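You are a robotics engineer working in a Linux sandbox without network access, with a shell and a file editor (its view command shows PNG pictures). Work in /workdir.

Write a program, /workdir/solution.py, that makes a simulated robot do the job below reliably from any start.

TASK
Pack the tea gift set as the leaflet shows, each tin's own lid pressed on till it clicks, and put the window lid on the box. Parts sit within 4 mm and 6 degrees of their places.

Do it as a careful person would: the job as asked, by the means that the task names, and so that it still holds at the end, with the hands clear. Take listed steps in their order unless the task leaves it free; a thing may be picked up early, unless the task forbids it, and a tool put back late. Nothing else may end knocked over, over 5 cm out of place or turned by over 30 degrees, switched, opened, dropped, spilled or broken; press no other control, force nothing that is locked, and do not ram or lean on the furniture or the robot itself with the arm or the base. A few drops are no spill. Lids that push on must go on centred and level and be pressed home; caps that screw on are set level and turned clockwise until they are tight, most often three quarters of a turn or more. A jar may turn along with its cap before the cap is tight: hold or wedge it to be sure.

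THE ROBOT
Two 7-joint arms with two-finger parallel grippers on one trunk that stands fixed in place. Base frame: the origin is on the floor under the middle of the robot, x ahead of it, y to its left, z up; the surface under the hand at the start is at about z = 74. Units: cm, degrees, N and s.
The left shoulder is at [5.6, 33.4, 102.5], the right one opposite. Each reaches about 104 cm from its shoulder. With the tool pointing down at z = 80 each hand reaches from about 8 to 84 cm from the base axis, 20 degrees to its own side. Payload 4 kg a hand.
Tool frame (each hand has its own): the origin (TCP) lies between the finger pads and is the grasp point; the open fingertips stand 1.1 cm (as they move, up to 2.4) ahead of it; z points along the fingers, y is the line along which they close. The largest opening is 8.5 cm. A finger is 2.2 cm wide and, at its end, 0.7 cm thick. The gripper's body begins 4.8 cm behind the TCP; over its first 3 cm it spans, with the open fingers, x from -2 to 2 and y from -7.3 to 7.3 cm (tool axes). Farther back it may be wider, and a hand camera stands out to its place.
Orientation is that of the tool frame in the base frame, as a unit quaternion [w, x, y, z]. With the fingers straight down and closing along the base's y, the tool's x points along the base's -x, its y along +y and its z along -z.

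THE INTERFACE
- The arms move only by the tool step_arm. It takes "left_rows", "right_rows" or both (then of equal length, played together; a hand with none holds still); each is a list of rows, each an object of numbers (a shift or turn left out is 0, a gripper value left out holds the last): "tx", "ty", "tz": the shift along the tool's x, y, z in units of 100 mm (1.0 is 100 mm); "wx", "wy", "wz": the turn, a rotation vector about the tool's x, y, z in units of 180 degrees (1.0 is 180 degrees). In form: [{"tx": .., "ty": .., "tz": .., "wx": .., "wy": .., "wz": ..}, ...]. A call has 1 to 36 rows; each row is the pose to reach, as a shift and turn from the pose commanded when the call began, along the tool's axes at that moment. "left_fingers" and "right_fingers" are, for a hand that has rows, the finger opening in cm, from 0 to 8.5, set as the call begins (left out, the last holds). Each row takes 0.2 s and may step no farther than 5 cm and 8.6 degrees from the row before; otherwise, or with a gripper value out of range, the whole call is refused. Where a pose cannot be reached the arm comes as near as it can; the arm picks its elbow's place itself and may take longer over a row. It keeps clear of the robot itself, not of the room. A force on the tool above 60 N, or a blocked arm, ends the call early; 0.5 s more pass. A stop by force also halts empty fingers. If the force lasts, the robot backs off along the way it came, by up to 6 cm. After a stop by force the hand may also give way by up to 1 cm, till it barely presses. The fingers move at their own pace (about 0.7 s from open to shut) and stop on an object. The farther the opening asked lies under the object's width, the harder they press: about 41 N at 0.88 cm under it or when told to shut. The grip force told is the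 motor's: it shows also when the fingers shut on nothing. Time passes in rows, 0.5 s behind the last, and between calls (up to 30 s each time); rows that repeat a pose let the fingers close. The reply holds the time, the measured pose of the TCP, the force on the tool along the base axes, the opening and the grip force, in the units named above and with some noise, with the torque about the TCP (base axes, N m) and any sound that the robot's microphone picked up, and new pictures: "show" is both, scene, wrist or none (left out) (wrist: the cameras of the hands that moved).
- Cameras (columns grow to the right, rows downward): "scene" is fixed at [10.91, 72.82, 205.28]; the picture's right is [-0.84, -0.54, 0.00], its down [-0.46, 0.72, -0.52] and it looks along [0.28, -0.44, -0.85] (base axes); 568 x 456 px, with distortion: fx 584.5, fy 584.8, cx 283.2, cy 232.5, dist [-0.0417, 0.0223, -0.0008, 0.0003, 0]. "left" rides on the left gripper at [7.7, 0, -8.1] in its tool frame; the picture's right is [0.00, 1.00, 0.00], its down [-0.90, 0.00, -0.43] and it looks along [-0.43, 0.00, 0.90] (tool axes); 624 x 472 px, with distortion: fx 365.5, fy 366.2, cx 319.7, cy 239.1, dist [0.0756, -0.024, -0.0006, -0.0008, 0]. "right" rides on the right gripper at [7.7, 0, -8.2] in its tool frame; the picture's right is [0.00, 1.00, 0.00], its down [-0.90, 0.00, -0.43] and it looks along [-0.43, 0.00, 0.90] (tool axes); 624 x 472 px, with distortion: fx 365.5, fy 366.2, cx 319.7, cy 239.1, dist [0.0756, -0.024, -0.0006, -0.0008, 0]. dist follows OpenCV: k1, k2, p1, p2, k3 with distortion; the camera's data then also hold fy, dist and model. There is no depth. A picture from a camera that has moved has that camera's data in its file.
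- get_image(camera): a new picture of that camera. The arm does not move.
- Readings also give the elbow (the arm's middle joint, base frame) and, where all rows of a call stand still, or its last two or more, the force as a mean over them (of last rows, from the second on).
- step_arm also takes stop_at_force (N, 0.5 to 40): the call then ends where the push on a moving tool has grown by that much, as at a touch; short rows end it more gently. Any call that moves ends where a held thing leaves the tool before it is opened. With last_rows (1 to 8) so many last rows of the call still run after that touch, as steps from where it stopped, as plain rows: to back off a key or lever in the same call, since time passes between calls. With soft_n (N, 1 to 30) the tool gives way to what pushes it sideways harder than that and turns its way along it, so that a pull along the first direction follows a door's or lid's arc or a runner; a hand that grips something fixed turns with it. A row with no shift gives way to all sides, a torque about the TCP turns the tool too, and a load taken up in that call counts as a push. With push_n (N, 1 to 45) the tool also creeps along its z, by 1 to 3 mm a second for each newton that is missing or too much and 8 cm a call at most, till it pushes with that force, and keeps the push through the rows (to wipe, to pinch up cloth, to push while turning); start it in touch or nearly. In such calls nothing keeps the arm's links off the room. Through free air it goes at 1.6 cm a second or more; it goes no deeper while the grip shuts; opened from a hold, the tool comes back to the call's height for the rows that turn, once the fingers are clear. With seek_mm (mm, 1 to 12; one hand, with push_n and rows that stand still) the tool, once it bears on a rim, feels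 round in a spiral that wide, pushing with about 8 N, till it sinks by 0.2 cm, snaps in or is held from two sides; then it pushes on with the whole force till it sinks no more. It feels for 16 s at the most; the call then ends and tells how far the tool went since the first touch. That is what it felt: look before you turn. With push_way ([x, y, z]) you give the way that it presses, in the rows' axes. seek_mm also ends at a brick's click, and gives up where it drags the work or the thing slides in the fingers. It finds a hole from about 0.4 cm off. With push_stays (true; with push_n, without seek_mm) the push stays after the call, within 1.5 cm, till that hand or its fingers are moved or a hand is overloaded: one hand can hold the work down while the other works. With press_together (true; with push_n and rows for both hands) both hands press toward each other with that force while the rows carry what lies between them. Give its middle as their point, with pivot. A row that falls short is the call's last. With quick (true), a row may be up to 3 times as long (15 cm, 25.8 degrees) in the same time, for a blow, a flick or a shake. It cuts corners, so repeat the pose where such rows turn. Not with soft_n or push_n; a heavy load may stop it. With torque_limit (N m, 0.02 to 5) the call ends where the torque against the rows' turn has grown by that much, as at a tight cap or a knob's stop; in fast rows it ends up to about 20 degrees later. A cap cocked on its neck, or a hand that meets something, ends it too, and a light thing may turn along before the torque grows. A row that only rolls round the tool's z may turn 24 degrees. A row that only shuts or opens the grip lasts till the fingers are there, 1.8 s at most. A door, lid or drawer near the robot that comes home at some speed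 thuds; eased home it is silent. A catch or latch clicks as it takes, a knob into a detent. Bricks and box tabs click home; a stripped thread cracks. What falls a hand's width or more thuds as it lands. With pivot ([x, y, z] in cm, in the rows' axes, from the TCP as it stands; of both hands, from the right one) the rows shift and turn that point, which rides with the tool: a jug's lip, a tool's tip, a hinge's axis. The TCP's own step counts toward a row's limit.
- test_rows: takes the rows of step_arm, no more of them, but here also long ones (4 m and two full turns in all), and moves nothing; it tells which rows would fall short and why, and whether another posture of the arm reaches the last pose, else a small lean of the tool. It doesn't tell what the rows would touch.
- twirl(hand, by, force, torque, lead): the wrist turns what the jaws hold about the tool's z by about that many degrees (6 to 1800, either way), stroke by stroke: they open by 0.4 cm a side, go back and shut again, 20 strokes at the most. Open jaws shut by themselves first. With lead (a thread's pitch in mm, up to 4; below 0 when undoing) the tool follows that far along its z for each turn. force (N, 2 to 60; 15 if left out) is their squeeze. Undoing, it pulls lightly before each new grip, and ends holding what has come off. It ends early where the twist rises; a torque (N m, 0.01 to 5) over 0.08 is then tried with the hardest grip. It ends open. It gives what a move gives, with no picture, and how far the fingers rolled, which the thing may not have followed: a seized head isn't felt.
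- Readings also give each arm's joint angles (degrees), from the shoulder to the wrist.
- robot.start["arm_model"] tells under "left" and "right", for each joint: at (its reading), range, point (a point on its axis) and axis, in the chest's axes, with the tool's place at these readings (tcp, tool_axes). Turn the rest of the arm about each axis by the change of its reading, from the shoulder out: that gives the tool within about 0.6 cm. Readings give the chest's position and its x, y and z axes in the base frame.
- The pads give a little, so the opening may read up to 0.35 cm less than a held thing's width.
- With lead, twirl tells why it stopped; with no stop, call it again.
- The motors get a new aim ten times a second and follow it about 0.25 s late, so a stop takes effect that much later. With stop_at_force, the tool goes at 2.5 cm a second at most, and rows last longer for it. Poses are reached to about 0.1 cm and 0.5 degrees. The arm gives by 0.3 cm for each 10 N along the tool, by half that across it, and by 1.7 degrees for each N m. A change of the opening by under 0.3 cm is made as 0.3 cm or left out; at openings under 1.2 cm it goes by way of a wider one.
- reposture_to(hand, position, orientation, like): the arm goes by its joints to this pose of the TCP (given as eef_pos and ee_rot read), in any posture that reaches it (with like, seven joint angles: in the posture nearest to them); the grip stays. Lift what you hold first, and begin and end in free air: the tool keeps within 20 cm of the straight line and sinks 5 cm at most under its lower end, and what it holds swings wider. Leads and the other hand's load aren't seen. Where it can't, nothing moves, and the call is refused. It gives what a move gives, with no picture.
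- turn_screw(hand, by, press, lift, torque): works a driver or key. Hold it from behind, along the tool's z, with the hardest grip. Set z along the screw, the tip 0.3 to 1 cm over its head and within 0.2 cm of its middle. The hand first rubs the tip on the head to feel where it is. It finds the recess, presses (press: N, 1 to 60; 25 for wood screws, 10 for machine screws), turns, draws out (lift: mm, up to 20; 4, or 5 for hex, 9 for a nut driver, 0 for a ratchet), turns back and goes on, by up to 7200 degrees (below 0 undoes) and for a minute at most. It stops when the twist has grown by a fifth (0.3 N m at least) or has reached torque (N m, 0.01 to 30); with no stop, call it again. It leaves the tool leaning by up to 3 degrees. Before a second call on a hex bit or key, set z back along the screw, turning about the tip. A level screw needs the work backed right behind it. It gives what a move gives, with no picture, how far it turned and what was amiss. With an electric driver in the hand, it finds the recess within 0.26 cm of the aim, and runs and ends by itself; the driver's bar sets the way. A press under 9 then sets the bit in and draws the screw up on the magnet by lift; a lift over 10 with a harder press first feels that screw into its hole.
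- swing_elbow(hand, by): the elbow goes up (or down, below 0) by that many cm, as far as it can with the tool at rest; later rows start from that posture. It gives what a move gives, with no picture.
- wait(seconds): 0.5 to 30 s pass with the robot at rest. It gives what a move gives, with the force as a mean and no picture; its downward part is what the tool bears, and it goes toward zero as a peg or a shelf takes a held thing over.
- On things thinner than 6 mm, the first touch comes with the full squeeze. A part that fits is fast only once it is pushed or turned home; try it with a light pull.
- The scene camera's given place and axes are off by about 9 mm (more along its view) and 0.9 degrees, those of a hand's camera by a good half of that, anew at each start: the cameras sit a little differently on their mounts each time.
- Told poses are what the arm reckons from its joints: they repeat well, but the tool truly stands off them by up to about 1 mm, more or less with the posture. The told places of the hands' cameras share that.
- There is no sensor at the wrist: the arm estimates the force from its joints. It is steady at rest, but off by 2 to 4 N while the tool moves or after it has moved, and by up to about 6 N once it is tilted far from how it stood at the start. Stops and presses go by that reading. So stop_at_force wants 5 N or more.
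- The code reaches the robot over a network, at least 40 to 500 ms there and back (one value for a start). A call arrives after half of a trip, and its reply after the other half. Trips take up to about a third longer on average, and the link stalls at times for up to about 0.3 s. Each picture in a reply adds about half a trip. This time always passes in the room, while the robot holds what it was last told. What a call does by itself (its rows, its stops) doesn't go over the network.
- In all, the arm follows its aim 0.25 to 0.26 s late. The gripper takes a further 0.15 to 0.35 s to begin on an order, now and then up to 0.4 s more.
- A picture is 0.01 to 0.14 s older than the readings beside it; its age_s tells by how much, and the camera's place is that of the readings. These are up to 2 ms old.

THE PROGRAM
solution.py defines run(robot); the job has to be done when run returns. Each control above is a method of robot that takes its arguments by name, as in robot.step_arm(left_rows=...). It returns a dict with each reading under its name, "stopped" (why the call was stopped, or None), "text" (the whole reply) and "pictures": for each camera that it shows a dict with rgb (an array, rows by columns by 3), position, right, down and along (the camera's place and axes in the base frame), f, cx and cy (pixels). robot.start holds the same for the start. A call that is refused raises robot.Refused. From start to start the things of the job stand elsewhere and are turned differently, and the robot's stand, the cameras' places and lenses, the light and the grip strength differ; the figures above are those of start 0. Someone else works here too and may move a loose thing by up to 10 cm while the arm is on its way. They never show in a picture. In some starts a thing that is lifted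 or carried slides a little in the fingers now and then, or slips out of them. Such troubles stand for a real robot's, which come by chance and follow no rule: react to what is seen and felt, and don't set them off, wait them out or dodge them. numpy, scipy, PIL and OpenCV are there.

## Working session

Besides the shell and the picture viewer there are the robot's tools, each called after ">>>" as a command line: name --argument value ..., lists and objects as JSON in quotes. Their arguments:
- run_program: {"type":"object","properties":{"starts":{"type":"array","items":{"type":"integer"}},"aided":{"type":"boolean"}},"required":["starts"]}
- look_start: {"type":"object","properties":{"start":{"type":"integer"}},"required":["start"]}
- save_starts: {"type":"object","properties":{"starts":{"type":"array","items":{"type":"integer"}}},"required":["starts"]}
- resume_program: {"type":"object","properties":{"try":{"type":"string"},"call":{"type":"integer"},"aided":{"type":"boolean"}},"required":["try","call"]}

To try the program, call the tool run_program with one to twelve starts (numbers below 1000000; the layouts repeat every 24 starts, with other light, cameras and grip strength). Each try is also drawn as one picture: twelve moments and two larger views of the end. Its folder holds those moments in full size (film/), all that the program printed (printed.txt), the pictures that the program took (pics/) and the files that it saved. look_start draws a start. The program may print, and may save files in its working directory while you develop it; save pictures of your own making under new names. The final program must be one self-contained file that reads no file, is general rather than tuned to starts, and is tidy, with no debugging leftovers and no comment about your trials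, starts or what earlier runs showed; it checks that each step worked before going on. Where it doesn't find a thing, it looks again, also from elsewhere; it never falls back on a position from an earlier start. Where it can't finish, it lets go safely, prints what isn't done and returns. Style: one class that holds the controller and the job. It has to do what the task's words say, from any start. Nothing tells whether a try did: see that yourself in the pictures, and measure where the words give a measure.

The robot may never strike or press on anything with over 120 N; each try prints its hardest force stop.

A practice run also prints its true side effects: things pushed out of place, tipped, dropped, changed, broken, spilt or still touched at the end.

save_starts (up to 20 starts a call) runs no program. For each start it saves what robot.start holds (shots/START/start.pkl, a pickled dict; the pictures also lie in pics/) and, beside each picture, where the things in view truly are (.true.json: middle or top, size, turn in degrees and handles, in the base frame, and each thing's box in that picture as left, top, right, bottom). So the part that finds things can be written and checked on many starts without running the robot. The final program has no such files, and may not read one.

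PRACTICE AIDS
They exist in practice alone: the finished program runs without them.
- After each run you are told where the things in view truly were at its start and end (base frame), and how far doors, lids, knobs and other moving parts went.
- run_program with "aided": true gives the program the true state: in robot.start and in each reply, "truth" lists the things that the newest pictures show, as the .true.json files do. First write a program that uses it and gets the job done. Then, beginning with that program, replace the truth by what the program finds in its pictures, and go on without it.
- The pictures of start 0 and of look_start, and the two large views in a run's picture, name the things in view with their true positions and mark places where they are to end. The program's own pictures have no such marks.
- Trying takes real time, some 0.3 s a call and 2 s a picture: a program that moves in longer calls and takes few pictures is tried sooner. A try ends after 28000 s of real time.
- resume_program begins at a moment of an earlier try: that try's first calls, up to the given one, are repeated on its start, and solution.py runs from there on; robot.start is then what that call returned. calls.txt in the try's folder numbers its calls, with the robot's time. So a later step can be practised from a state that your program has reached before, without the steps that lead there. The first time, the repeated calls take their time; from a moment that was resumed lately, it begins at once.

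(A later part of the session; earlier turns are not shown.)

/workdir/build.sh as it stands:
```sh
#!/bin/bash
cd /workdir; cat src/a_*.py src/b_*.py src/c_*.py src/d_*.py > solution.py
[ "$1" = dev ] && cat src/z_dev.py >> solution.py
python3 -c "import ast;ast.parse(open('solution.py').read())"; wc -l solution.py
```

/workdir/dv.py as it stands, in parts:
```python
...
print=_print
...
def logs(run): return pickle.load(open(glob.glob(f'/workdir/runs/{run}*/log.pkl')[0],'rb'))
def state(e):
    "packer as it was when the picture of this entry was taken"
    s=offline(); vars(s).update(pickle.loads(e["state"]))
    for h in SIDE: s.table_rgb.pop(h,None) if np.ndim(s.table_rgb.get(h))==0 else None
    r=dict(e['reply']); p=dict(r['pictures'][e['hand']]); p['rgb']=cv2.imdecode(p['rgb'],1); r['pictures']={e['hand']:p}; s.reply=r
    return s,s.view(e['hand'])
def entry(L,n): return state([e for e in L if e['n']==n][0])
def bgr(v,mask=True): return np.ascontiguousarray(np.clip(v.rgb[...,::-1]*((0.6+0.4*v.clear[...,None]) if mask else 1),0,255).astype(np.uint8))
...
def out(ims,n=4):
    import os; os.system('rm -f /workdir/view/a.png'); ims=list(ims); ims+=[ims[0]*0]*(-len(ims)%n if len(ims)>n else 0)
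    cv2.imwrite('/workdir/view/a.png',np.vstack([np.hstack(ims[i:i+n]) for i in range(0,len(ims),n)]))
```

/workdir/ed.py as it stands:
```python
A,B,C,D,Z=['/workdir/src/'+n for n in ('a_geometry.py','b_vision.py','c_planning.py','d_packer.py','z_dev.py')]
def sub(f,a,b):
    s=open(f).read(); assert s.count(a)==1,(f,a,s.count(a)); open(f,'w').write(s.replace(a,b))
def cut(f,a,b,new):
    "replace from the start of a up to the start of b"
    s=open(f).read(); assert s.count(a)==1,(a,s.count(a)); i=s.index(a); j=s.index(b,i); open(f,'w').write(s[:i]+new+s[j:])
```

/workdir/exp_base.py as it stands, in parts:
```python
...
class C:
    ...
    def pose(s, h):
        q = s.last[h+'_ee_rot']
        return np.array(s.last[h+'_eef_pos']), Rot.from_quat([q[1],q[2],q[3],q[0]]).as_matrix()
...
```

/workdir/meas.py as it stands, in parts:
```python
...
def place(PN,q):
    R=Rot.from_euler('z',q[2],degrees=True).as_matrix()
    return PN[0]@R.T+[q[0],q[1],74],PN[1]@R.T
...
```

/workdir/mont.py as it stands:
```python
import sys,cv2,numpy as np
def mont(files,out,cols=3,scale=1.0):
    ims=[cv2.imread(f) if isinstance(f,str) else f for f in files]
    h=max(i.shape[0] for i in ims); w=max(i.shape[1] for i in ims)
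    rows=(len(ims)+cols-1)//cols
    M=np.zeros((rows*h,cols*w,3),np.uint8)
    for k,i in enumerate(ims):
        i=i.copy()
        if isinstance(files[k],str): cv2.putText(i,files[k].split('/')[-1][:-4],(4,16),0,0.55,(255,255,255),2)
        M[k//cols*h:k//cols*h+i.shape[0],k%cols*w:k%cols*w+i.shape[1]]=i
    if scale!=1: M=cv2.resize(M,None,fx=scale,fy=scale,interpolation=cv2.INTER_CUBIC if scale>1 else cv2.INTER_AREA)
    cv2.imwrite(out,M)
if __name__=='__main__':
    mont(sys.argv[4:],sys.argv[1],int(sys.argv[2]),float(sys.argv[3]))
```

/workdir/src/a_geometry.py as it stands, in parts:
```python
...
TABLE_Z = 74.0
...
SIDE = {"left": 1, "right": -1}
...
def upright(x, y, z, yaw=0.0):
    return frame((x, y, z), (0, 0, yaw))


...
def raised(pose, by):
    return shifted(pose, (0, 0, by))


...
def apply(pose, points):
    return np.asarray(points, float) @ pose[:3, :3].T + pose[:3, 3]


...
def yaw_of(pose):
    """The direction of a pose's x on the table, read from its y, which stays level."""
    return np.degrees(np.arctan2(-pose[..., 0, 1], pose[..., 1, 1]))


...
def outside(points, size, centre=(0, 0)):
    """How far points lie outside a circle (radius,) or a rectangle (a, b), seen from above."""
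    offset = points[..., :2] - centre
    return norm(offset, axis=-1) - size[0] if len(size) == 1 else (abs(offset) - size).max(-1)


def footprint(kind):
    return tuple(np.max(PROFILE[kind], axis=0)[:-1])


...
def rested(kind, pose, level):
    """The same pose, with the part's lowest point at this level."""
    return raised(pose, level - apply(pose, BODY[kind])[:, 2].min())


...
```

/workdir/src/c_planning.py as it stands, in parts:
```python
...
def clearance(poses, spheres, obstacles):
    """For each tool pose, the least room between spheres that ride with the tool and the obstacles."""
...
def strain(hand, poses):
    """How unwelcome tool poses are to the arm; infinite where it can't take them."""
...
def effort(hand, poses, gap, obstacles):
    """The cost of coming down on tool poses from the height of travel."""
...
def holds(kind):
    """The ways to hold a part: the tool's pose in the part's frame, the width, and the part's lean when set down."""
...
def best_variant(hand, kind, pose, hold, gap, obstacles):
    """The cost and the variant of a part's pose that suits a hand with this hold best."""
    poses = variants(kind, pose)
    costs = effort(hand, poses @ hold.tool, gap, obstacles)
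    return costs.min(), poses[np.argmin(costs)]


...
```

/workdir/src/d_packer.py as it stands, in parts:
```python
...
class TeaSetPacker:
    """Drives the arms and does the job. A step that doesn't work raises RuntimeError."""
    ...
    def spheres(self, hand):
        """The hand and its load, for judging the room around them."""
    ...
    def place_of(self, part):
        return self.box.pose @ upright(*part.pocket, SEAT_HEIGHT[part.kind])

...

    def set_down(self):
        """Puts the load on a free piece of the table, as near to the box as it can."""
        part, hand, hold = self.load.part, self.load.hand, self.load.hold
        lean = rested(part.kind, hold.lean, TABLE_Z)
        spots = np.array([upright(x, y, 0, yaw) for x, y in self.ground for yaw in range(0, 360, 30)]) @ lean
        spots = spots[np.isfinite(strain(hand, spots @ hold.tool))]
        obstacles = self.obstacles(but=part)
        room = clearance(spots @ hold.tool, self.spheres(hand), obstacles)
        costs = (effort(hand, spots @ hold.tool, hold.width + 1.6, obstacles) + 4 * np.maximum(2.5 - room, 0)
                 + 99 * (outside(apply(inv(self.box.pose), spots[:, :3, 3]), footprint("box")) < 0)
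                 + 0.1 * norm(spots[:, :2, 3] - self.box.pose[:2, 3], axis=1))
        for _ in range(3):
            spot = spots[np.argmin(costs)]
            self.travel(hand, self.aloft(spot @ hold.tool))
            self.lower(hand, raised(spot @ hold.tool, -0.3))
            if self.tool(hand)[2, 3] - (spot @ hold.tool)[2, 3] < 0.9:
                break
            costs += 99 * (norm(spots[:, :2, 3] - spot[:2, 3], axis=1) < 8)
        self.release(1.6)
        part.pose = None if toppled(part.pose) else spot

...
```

```bash
cd /workdir; grep -v 'note\|load q\|touch' runs/039_start153/dev.txt | sed -n 1,32p | cut -c1-170; echo ...; grep -n 'TAKE foam\|SET DOWN foam' runs/039_start153/dev.txt | tail -5 | cut -c1-170; for s in 149 152 157; do grep -B4 -A3 'met something' runs/039_start$s/dev.txt | cut -c1-170; done
```

```text
[13 46] calib left [-0.14  0.02  0.34  0.08 -0.1  -0.42 -0.17] [-0.06 -0.07  0.  ] dyaw -0.0 tilt 0.0/0
[25 85] calib right [-0.08  0.14 -0.4   0.44  0.28  0.05 -0.13] [ 0.15 -0.14  0.  ] dyaw -0.0 tilt 0.0/0
[25 85] STOCK box [ 0.07 -0.09  0.  ] dyaw 0.3 tilt 0.0/0 missing [] lost None
[25 85] TAKE foam insert left tilt 21 lean [0. 0. 0.] from [80.65 36.75 74.  ] cost 5.2
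[36 133]   SET DOWN foam insert [78.25 32.49 77.22] heading 153 [-15.5, 63.3, -26.7, 62.2, 19.4, 40.7, 20.9]
[36 133] TAKE foam insert left tilt 21 lean [0. 0. 0.] from [78. 33. 74.] cost 5.1
[45 156]   SET DOWN foam insert [78.36 32.62 77.3 ] heading 153 [-15.3, 62.9, -25.5, 62.9, 17.8, 39.5, 21.6]
[45 156] TAKE foam insert left tilt 21 lean [0. 0. 0.] from [78. 33. 74.] cost 5.1
[54 178]   SET DOWN foam insert [78.25 32.57 77.24] heading 152 [-14.9, 63.1, -24.8, 61.9, 16.2, 40.9, 23.3]
[54 178] TAKE foam insert left tilt 21 lean [0. 0. 0.] from [78. 33. 74.] cost 5.1
[63 201]   SET DOWN foam insert [78.35 32.51 77.32] heading 152 [-14.3, 62.7, -23.5, 62.2, 15.1, 40.3, 23.9]
!! foam insert: no hand reaches both it and its place
[82 252] STOCK box [ 0.08 -0.1   0.  ] dyaw 0.1 tilt 0.0/0 missing [] lost ('foam insert', array([78.1 , 32.97, 74.  ]), np.float64(0.0))
[82 252] TAKE foam insert left tilt 21 lean [0. 0. 0.] from [78.1  32.97 74.  ] cost 5.1
[91 305]   SET DOWN foam insert [78.25 32.72 77.25] heading 155 [-8.9, 60.2, -11.1, 64.5, -0.1, 37.1, 30.5]
[91 305] TAKE foam insert left tilt 21 lean [0. 0. 0.] from [78. 33. 74.] cost 5.1
[100 328]   SET DOWN foam insert [78.27 32.62 77.31] heading 153 [-9.4, 60.9, -12.0, 62.7, 0.0, 39.4, 31.7]
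[100 328] TAKE foam insert left tilt 21 lean [0. 0. 0.] from [78. 33. 74.] cost 5.1
[109 350]   SET DOWN foam insert [78.29 32.68 77.63] heading 154 [-9.7, 60.3, -12.3, 63.8, 0.0, 38.2, 31.7]
[109 350] TAKE foam insert left tilt 21 lean [0. 0. 0.] from [78. 33. 74.] cost 5.1
[118 372]   SET DOWN foam insert [78.38 32.58 77.34] heading 153 [-9.8, 60.8, -12.5, 63.3, 0.1, 38.4, 32.2]
!! foam insert: no hand reaches both it and its place
[137 426] STOCK box [ 0.06 -0.09  0.  ] dyaw 0.3 tilt 0.0/0 missing [] lost ('foam insert', array([78.18, 33.07, 74.  ]), np.float64(0.0))
[137 426] TAKE foam insert left tilt 21 lean [0. 0. 0.] from [78.18 33.07 74.  ] cost 5.1
[138 456]     right at [ 48.24 -52.05  97.8 ] e [ 0.24 -0.05 -0.2 ] F [1.0, 0.3, -2.4]  
[146 479]   SET DOWN foam insert [78.3  32.52 77.28] heading 153 [-4.9, 59.9, -1.7, 63.7, -14.2, 39.1, 41.1]
[146 479] TAKE foam insert left tilt 21 lean [0. 0. 0.] from [78. 33. 74.] cost 5.1
[155 501]   SET DOWN foam insert [78.28 32.62 77.22] heading 153 [-5.5, 60.0, -2.7, 63.8, -13.0, 38.8, 40.0]
[155 501] TAKE foam insert left tilt 21 lean [0. 0. 0.] from [78. 33. 74.] cost 5.1
[164 524]   SET DOWN foam insert [78.22 32.55 77.33] heading 153 [-5.8, 59.9, -3.6, 63.8, -11.7, 38.9, 39.2]
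[164 524] TAKE foam insert left tilt 21 lean [0. 0. 0.] from [78. 33. 74.] cost 5.1
[173 546]   SET DOWN foam insert [78.3  32.57 76.93] heading 153 [-6.0, 60.4, -4.4, 63.4, -10.3, 38.8, 38.7]
...
133:[357 1105] TAKE foam insert left tilt 21 lean [0. 0. 0.] from [78.08 33.14 74.  ] cost 5.1
137:[366 1157]   SET DOWN foam insert [78.35 32.53 77.83] heading 153 [-4.7, 59.2, -0.8, 64.4, -16.2, 38.7, 42.6]
138:[366 1157] TAKE foam insert left tilt 21 lean [0. 0. 0.] from [78. 33. 74.] cost 5.1
143:[378 1187]   SET DOWN foam insert [69.08 38.42 77.6 ] heading 123 [-22.4, 56.4, -15.6, 74.2, -9.7, 43.5, 78.5]
144:[378 1187] TAKE foam insert left tilt 21 lean [0. 0. 0.] from [69. 39. 74.] cost 8.0
[25 89] STOCK box [-0.05  0.02  0.  ] dyaw -0.2 tilt 0.0/0 missing [] lost None
[25 89] TAKE foam insert left tilt 21 lean [0. 0. 0.] from [68.89 48.07 74.  ] cost 6.2
[27 114]   note foam insert q 1.00 [0.02 0.01 0.  ] tilt 0.0 take 
[29 118]     left at [69.24 47.73 78.63] e [0.02 0.05 1.52] F [0.3, 2.0, 0.1] ): touch 
!! foam insert: the fingers met something
[48 165] STOCK box [-0.06  0.02  0.  ] dyaw -0.2 tilt 0.0/0 missing [] lost ('foam insert', array([60.55, 44.25, 74.  ]), np.float64(0.0))
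[48 165] TAKE foam insert left tilt 21 lean [0. 0. 0.] from [60.55 44.25 74.  ] cost 7.1
[50 205]   note foam insert q 0.96 [-0.01  0.01  0.  ] tilt 0.0 take 
[25 82] STOCK box [-0.11 -0.05  0.  ] dyaw -0.3 tilt 0.0/0 missing [] lost None
[25 82] TAKE foam insert left tilt 21 lean [0. 0. 0.] from [64.64 50.6  74.  ] cost 5.7
[27 106]   note foam insert q 1.00 [ 0.03 -0.    0.  ] tilt 0.0 take 
[29 111]     left at [65.11 51.22 77.78] e [0.03 0.04 1.03] F [0.0, 0.8, 1.8] ): touch 
!! foam insert: the fingers met something
[48 158] STOCK box [-0.11 -0.04  0.  ] dyaw -0.3 tilt 0.0/0 missing [] lost ('foam insert', array([60.82, 43.11, 74.  ]), np.float64(0.0))
[48 158] TAKE foam insert left tilt 21 lean [0. 0. 0.] from [60.82 43.11 74.  ] cost 5.6
[49 190]     right at [ 47.81 -51.9   97.77] e [-0.19  0.1  -0.23] F [-0.9, -0.2, 0.6]  
[25 92] STOCK box [ 0.09 -0.08  0.  ] dyaw 0.2 tilt 0.0/0 missing [] lost None
[25 92] TAKE foam insert left tilt 21 lean [0. 0. 0.] from [50.75 42.89 74.  ] cost 5.5
[27 119]   note foam insert q 1.00 [0.   0.03 0.  ] tilt 0.0 take 
[29 124]     left at [51.43 43.5  77.87] e [0.16 0.1  1.12] F [-0.4, 1.6, 2.3] ): touch 
!! foam insert: the fingers met something
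[48 175] STOCK box [ 0.11 -0.07  0.  ] dyaw 0.2 tilt 0.0/0 missing [] lost ('foam insert', array([44.91, 46.44, 74.  ]), np.float64(0.0))
[48 175] TAKE foam insert left tilt 21 lean [0. 0. 0.] from [44.91 46.44 74.  ] cost 5.4
[50 212]   note foam insert q 1.00 [0. 0. 0.] tilt 0.0 take 
```

```bash
cd /workdir && grep -B3 -A6 'DROP' runs/039_start153/dev.txt | cut -c1-260
```

```text
[454 1399] TAKE oolong lid right tilt 14 lean [0. 0. 0.] from [ 44.2  -10.89  74.  ] cost 6.3
[458 1413]   note oolong lid q 1.00 [0.08 0.03 0.  ] tilt 0.0 take 
[461 1422]   load q 0.99 moved [-0.01 -0.04 -0.04] [ 0.  -0.8  0. ] | fit [ 0.1  -0.07 -0.09] tilt 0.9/0 | before [ 0.06 -0.05 -0.05] tilt 0.3/0 gap 5.0
[463 1426]   DROP [('tea set box', [64.5, -0.9, 76.0], 0), ('foam insert', [64.6, -0.9, 75.6], 0), ('oolong tin lid', [53.2, -6.2, 74.6], 0)]
[463 1426]     right at [58.84 -3.2  83.95] e [-4.08 -2.27  0.04] F [-0.2, -1.2, -1.5] ): the held thing left the tool; the commanded pose is now the measured one 
!! oolong lid: it slipped out of the fingers
[481 1479] STOCK box [ 0.01 -0.03  0.  ] dyaw 0.6 tilt 0.0/0 missing [] lost ('oolong lid', array([53.26, -6.29, 74.  ]), np.float64(0.0))
[481 1479] TAKE oolong lid right tilt 14 lean [0. 0. 0.] from [53.26 -6.29 74.  ] cost 6.4
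[483 1499]   note oolong lid q 1.00 [ 0.1  -0.02  0.  ] tilt 0.0 take 
[486 1507]   load q 0.99 moved [ 0.01 -0.11 -0.05] [-0.  -1.2  0. ] | fit [ 0.18 -0.11 -0.1 ] tilt 1.2/0 | before [ 0.16 -0.01 -0.05] tilt 0.2/0 gap 5.04
--
[497 1530] TAKE rose lid left tilt 14 lean [0. 0. 0.] from [59.09 38.57 74.  ] cost 6.3
[500 1539]   note rose lid q 0.86 [ 0.06 -0.02  0.  ] tilt 0.0 take 
[503 1547]   load q 0.85 moved [-0.   -0.07 -0.05] [ 0.  -0.9 -0. ] | fit [-0.08  0.   -0.1 ] tilt 0.9/0 | before [-0.04  0.07 -0.05] tilt 0.0/0 gap 5.04
[505 1551]   DROP []
[505 1551]     left at [59.79 29.98 83.93] e [-3.29 31.07 -0.02] F [-0.5, 1.8, 0.6] : the held thing left the tool; the commanded pose is now the measured one 
!! rose lid: it slipped out of the fingers
[523 1602] STOCK box [ 0.05 -0.02  0.  ] dyaw 0.1 tilt 0.0/0 missing [] lost ('rose lid', array([58.34, 36.87, 74.  ]), np.float64(0.0))
[523 1602] TAKE rose lid left tilt 14 lean [0. 0. 0.] from [58.34 36.87 74.  ] cost 6.3
[525 1618]   note rose lid q 0.82 [ 0.07 -0.06  0.  ] tilt 0.0 take 
[528 1626]   load q 0.82 moved [-0.05 -0.06 -0.05] [-0.  -1.3 -0. ] | fit [-0.09 -0.07 -0.1 ] tilt 1.3/0 | before [-0.01 -0.03 -0.05] tilt 0.3/0 gap 5.0
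```

>>> look_start --start 149

```text
time: 0.0
left_eef_pos: [49.6, 22.16, 98.83]
left_ee_rot: [0.001, 0.0, 1.0, 0.0]
left_ft_force: [0.0, 0.0, 0.0]
left_ft_torque: [0.0, 0.0, 0.0]
left_finger_gap: 8.51
left_grip_force: 0.1
left_joint angles: [-12.9, 27.4, -40.6, 88.9, 18.5, 70.5, 149.2]
left_elbow: [24.31, 37.9, 139.99]
right_eef_pos: [51.02, -18.7, 99.76]
right_ee_rot: [0.001, 0.0, 1.0, 0.001]
right_ft_force: [0.0, 0.0, 0.0]
right_ft_torque: [0.0, 0.0, 0.0]
right_finger_gap: 8.51
right_grip_force: 0.1
right_joint angles: [-10.7, 31.7, -46.5, 83.1, 23.2, 75.1, 142.5]
right_elbow: [27.21, -37.78, 138.52]
chest position: [0.01, -0.01, 102.49]
chest axes: [[1.0, -0.0002, 0.0], [0.0002, 1.0, 0.0], [0.0, 0.0, 1.0]]
pictures: runs/040_start149/pics/000_scene.png, runs/040_start149/pics/000_right.png, runs/040_start149/pics/000_left.png
```

View /workdir/runs/040_start149/pics/000_scene.png

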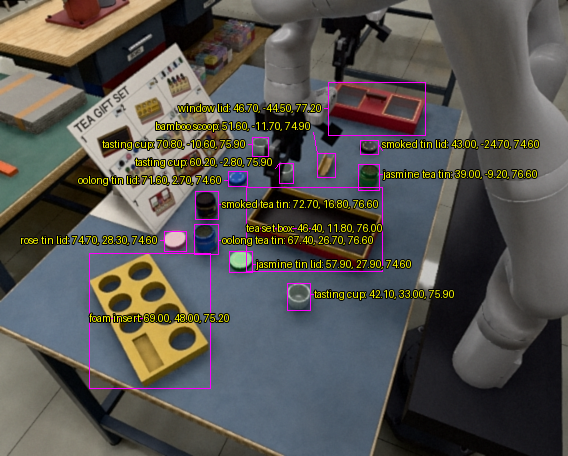

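View /workdir/runs/039_start149/film.png

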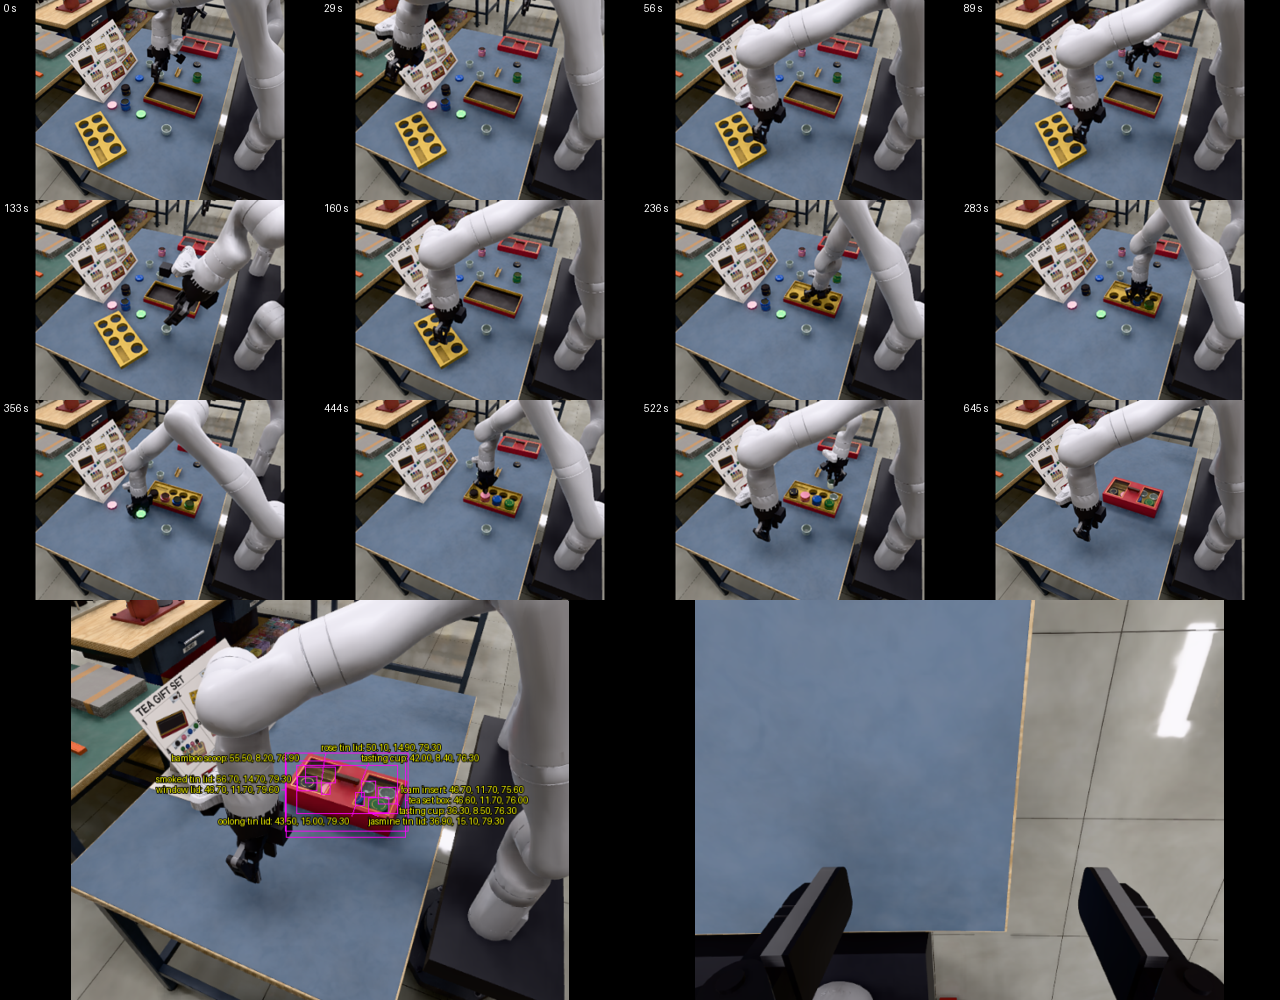

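```bash
cd /workdir && cat > t26.py <<'E'
from dv import *
ims=[]
for run in ('036_start146','039_start148','039_start149','036_start144'):
    L=logs(run)
    # calibration close-ups of the empty box, and the last slanted look before the cover goes on
    es=[e for e in L if e['hand']=='left'][4:5]
    inv_=[e for e in L if pickle.loads(e['state'])['scoop'].packed and not pickle.loads(e['state'])['load']]
    es+= inv_[1:2]+[L[-1]]
    for e in es:
        s,v=state(e); ims.append(cv2.resize(bgr(v,False),(468,354)))
out(ims,3)
E
python3 t26.py
```

```text
(no output)
```

View /workdir/view/a.png

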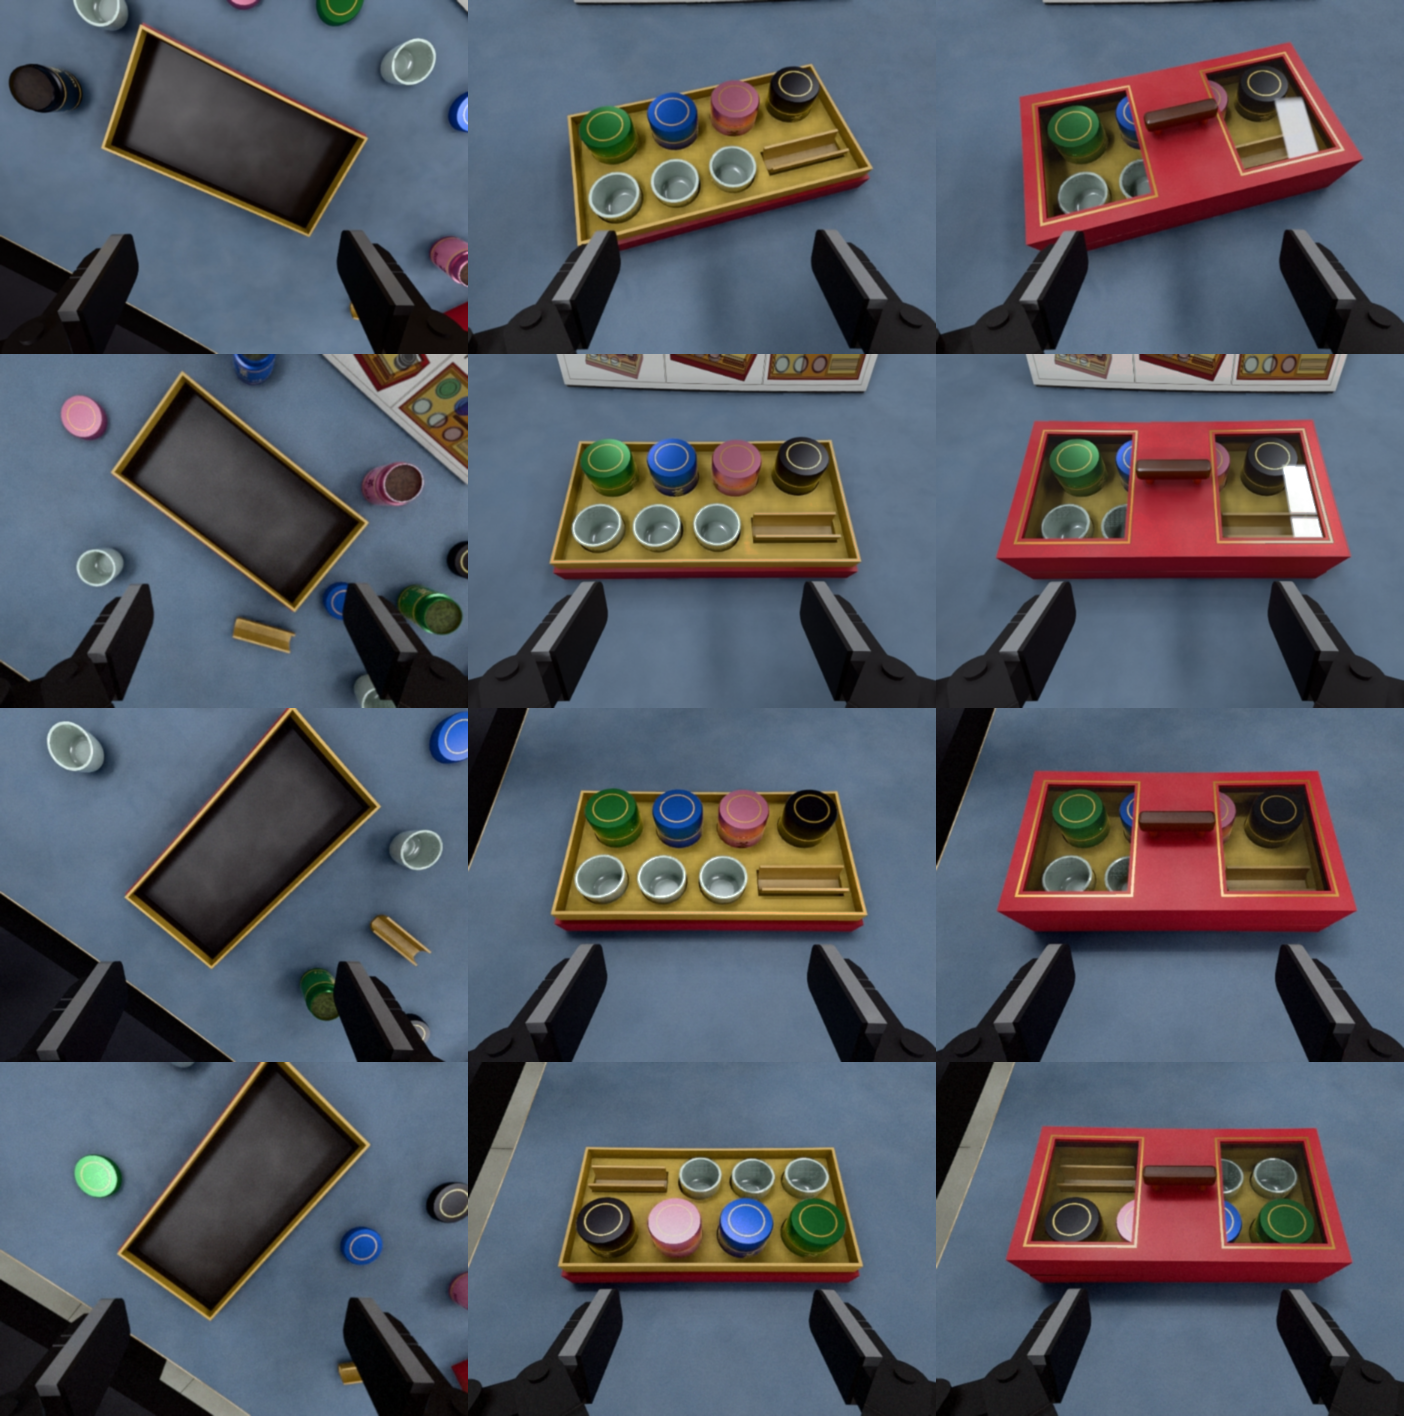

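```bash
cd /workdir && python3 - <<'E'
from ed import *
cut(D,'''    def set_down(self):''','''        for _ in range(3):
            spot = spots[np.argmin(costs)]''','''    def onward(self, part, poses):
        """For each pose on the table, the cost of the best way to take a part from there to its place."""
        obstacles, costs = self.obstacles(but=part), np.full(len(poses), np.inf)
        for hand, hold in itertools.product(SIDE, holds(part.kind)):
            cost = best_variant(hand, part.kind, self.place_of(part), hold, hold.width + 0.5, obstacles)[0] + hold.cost
            if cost < np.inf:
                costs = np.minimum(costs, cost + effort(hand, poses @ hold.tool, hold.width + 1.6, obstacles))
        return costs

    def set_down(self):
        """Puts the load on a free piece of the table, from where it is easily packed."""
        part, hand, hold = self.load.part, self.load.hand, self.load.hold
        lean, obstacles = rested(part.kind, hold.lean, 0), self.obstacles(but=part)
        places = np.array([upright(x, y, TABLE_Z, yaw) for x, y in self.ground for yaw in range(0, 360, 30)])
        places = places[np.isfinite(strain(hand, places @ lean @ hold.tool))
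                        & (outside(apply(inv(self.box.pose), places[:, :3, 3]), footprint("box")) > 0)]
        spots = places @ lean
        room = clearance(spots @ hold.tool, self.spheres(hand), obstacles)
        costs = (effort(hand, spots @ hold.tool, hold.width + 1.6, obstacles) + 4 * np.maximum(2.5 - room, 0)
                 + 0.4 * np.minimum(self.onward(part, places), 30)
                 + 0.1 * norm(spots[:, :2, 3] - self.box.pose[:2, 3], axis=1))
''')
E
cat > t27.py <<'E'
"offline: where would the held part be set down, and is there a plan from there"
from dv import *
L=logs(sys.argv[1])
for n in map(int,sys.argv[2:]):
    s,v=entry(L,n); part=s.load.part; h=s.load.hand
    got=[]
    s.travel=lambda *a,**k: None
    def lower(hand,goal,look=False): s.tool=lambda hh: raised(goal,0.3)
    s.lower=lower; s.release=lambda p: None
    t=time.process_time(); TeaSetPacker.set_down(s); t=time.process_time()-t
    plan=s.plan(part,s.place_of(part))
    print(part.name,part.pose[:3,3],round(yaw_of(part.pose)),'plan',plan and (plan.hand,round(plan.cost,1)),f'{t:.1f}s', 'room',clearance((part.pose@s.load.hold.tool)[None],s.spheres(h),s.obstacles(part)))
E
grep 'load q' runs/039_start153/dev.txt | cut -c1-12 | tr '\n' ' ' | cut -c1-900; python3 t27.py 039_start153 33 461 503; python3 t27.py 036_start142 34
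```

```text
[30 117]   l [41 145]   l [50 168]   l [59 190]   l [87 294]   l [96 316]   l [105 339]    [114 361]    [142 468]    [151 490]    [160 513]    [169 535]    [197 639]    [206 662]    [215 685]    [224 707]    [252 807]    [261 829]    [270 852]    [279 875]    [307 974]    [316 997]    [325 1019]   [334 1040]   [362 1146]   [371 1168]   [383 1203]   [386 1215]   [390 1222]   [392 1228]   [399 1249]   [401 1255]   [403 1262]   [411 1286]   [413 1291]   [415 1297]   [422 1318]   [424 1322]   [426 1329]   [433 1350]   [435 1356]   [437 1362]   [443 1378]   [445 1382]   [447 1387]   [461 1422]   [486 1507]   [488 1512]   [490 1517]   [503 1547]   [528 1626]   [530 1632]   [532 1636]   [545 1667]   [547 1672]   [549 1676]   [563 1709]   [565 1715]   [567 1722]   [574 1742]   [576 1747]   [578 1754]   [585 1774]   [587 1779]   [589 1785]   [596 1808]   [598 1812]   [602 1820]   [610 1846]   [61
foam insert [57. 39. 74.] 0 plan ('left', np.float64(5.2)) 8.1s room [2.9]Traceback (most recent call last):
  File "/workdir/t27.py", line 5, in <module>
    s,v=entry(L,n); part=s.load.part; h=s.load.hand
        ~~~~~^^^^^
  File "/workdir/dv.py", line 13, in entry
    def entry(L,n): return state([e for e in L if e['n']==n][0])
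                                 ~~~~~~~~~~~~~~~~~~~~~~~~~~~^^^
IndexError: list index out of range
```

```bash
cd /workdir && python3 t27.py 039_start153 30 41 383 461 503 574 596 610
```

```text
foam insert [78. 33. 74.] 180 plan ('left', np.float64(6.0)) 4.7s room [2.89]
foam insert [78. 33. 74.] 180 plan ('left', np.float64(6.0)) 4.7s room [2.89]
foam insert [78. 33. 74.] 0 plan ('left', np.float64(6.4)) 4.7s room [2.88]
oolong lid [51. -3. 74.] 0 plan ('left', np.float64(6.3)) 4.1s room [3.32]
rose lid [51.  0. 74.] -30 plan ('right', np.float64(6.1)) 4.0s room [2.71]
cup 2 [51. -3. 74.] 0 plan ('left', np.float64(5.8)) 4.4s room [3.76]
scoop [48. -3. 74.] 60 plan ('right', np.float64(7.6)) 4.1s room [4.07]
window lid [45. -3. 74.] 90 plan ('right', np.float64(10.3)) 4.3s room [4.38]
```

```bash
cd /workdir; ./build.sh dev; python3 t15.py 1,1,1 130
```

```text
1507 solution.py
1,1,1 good 1
```

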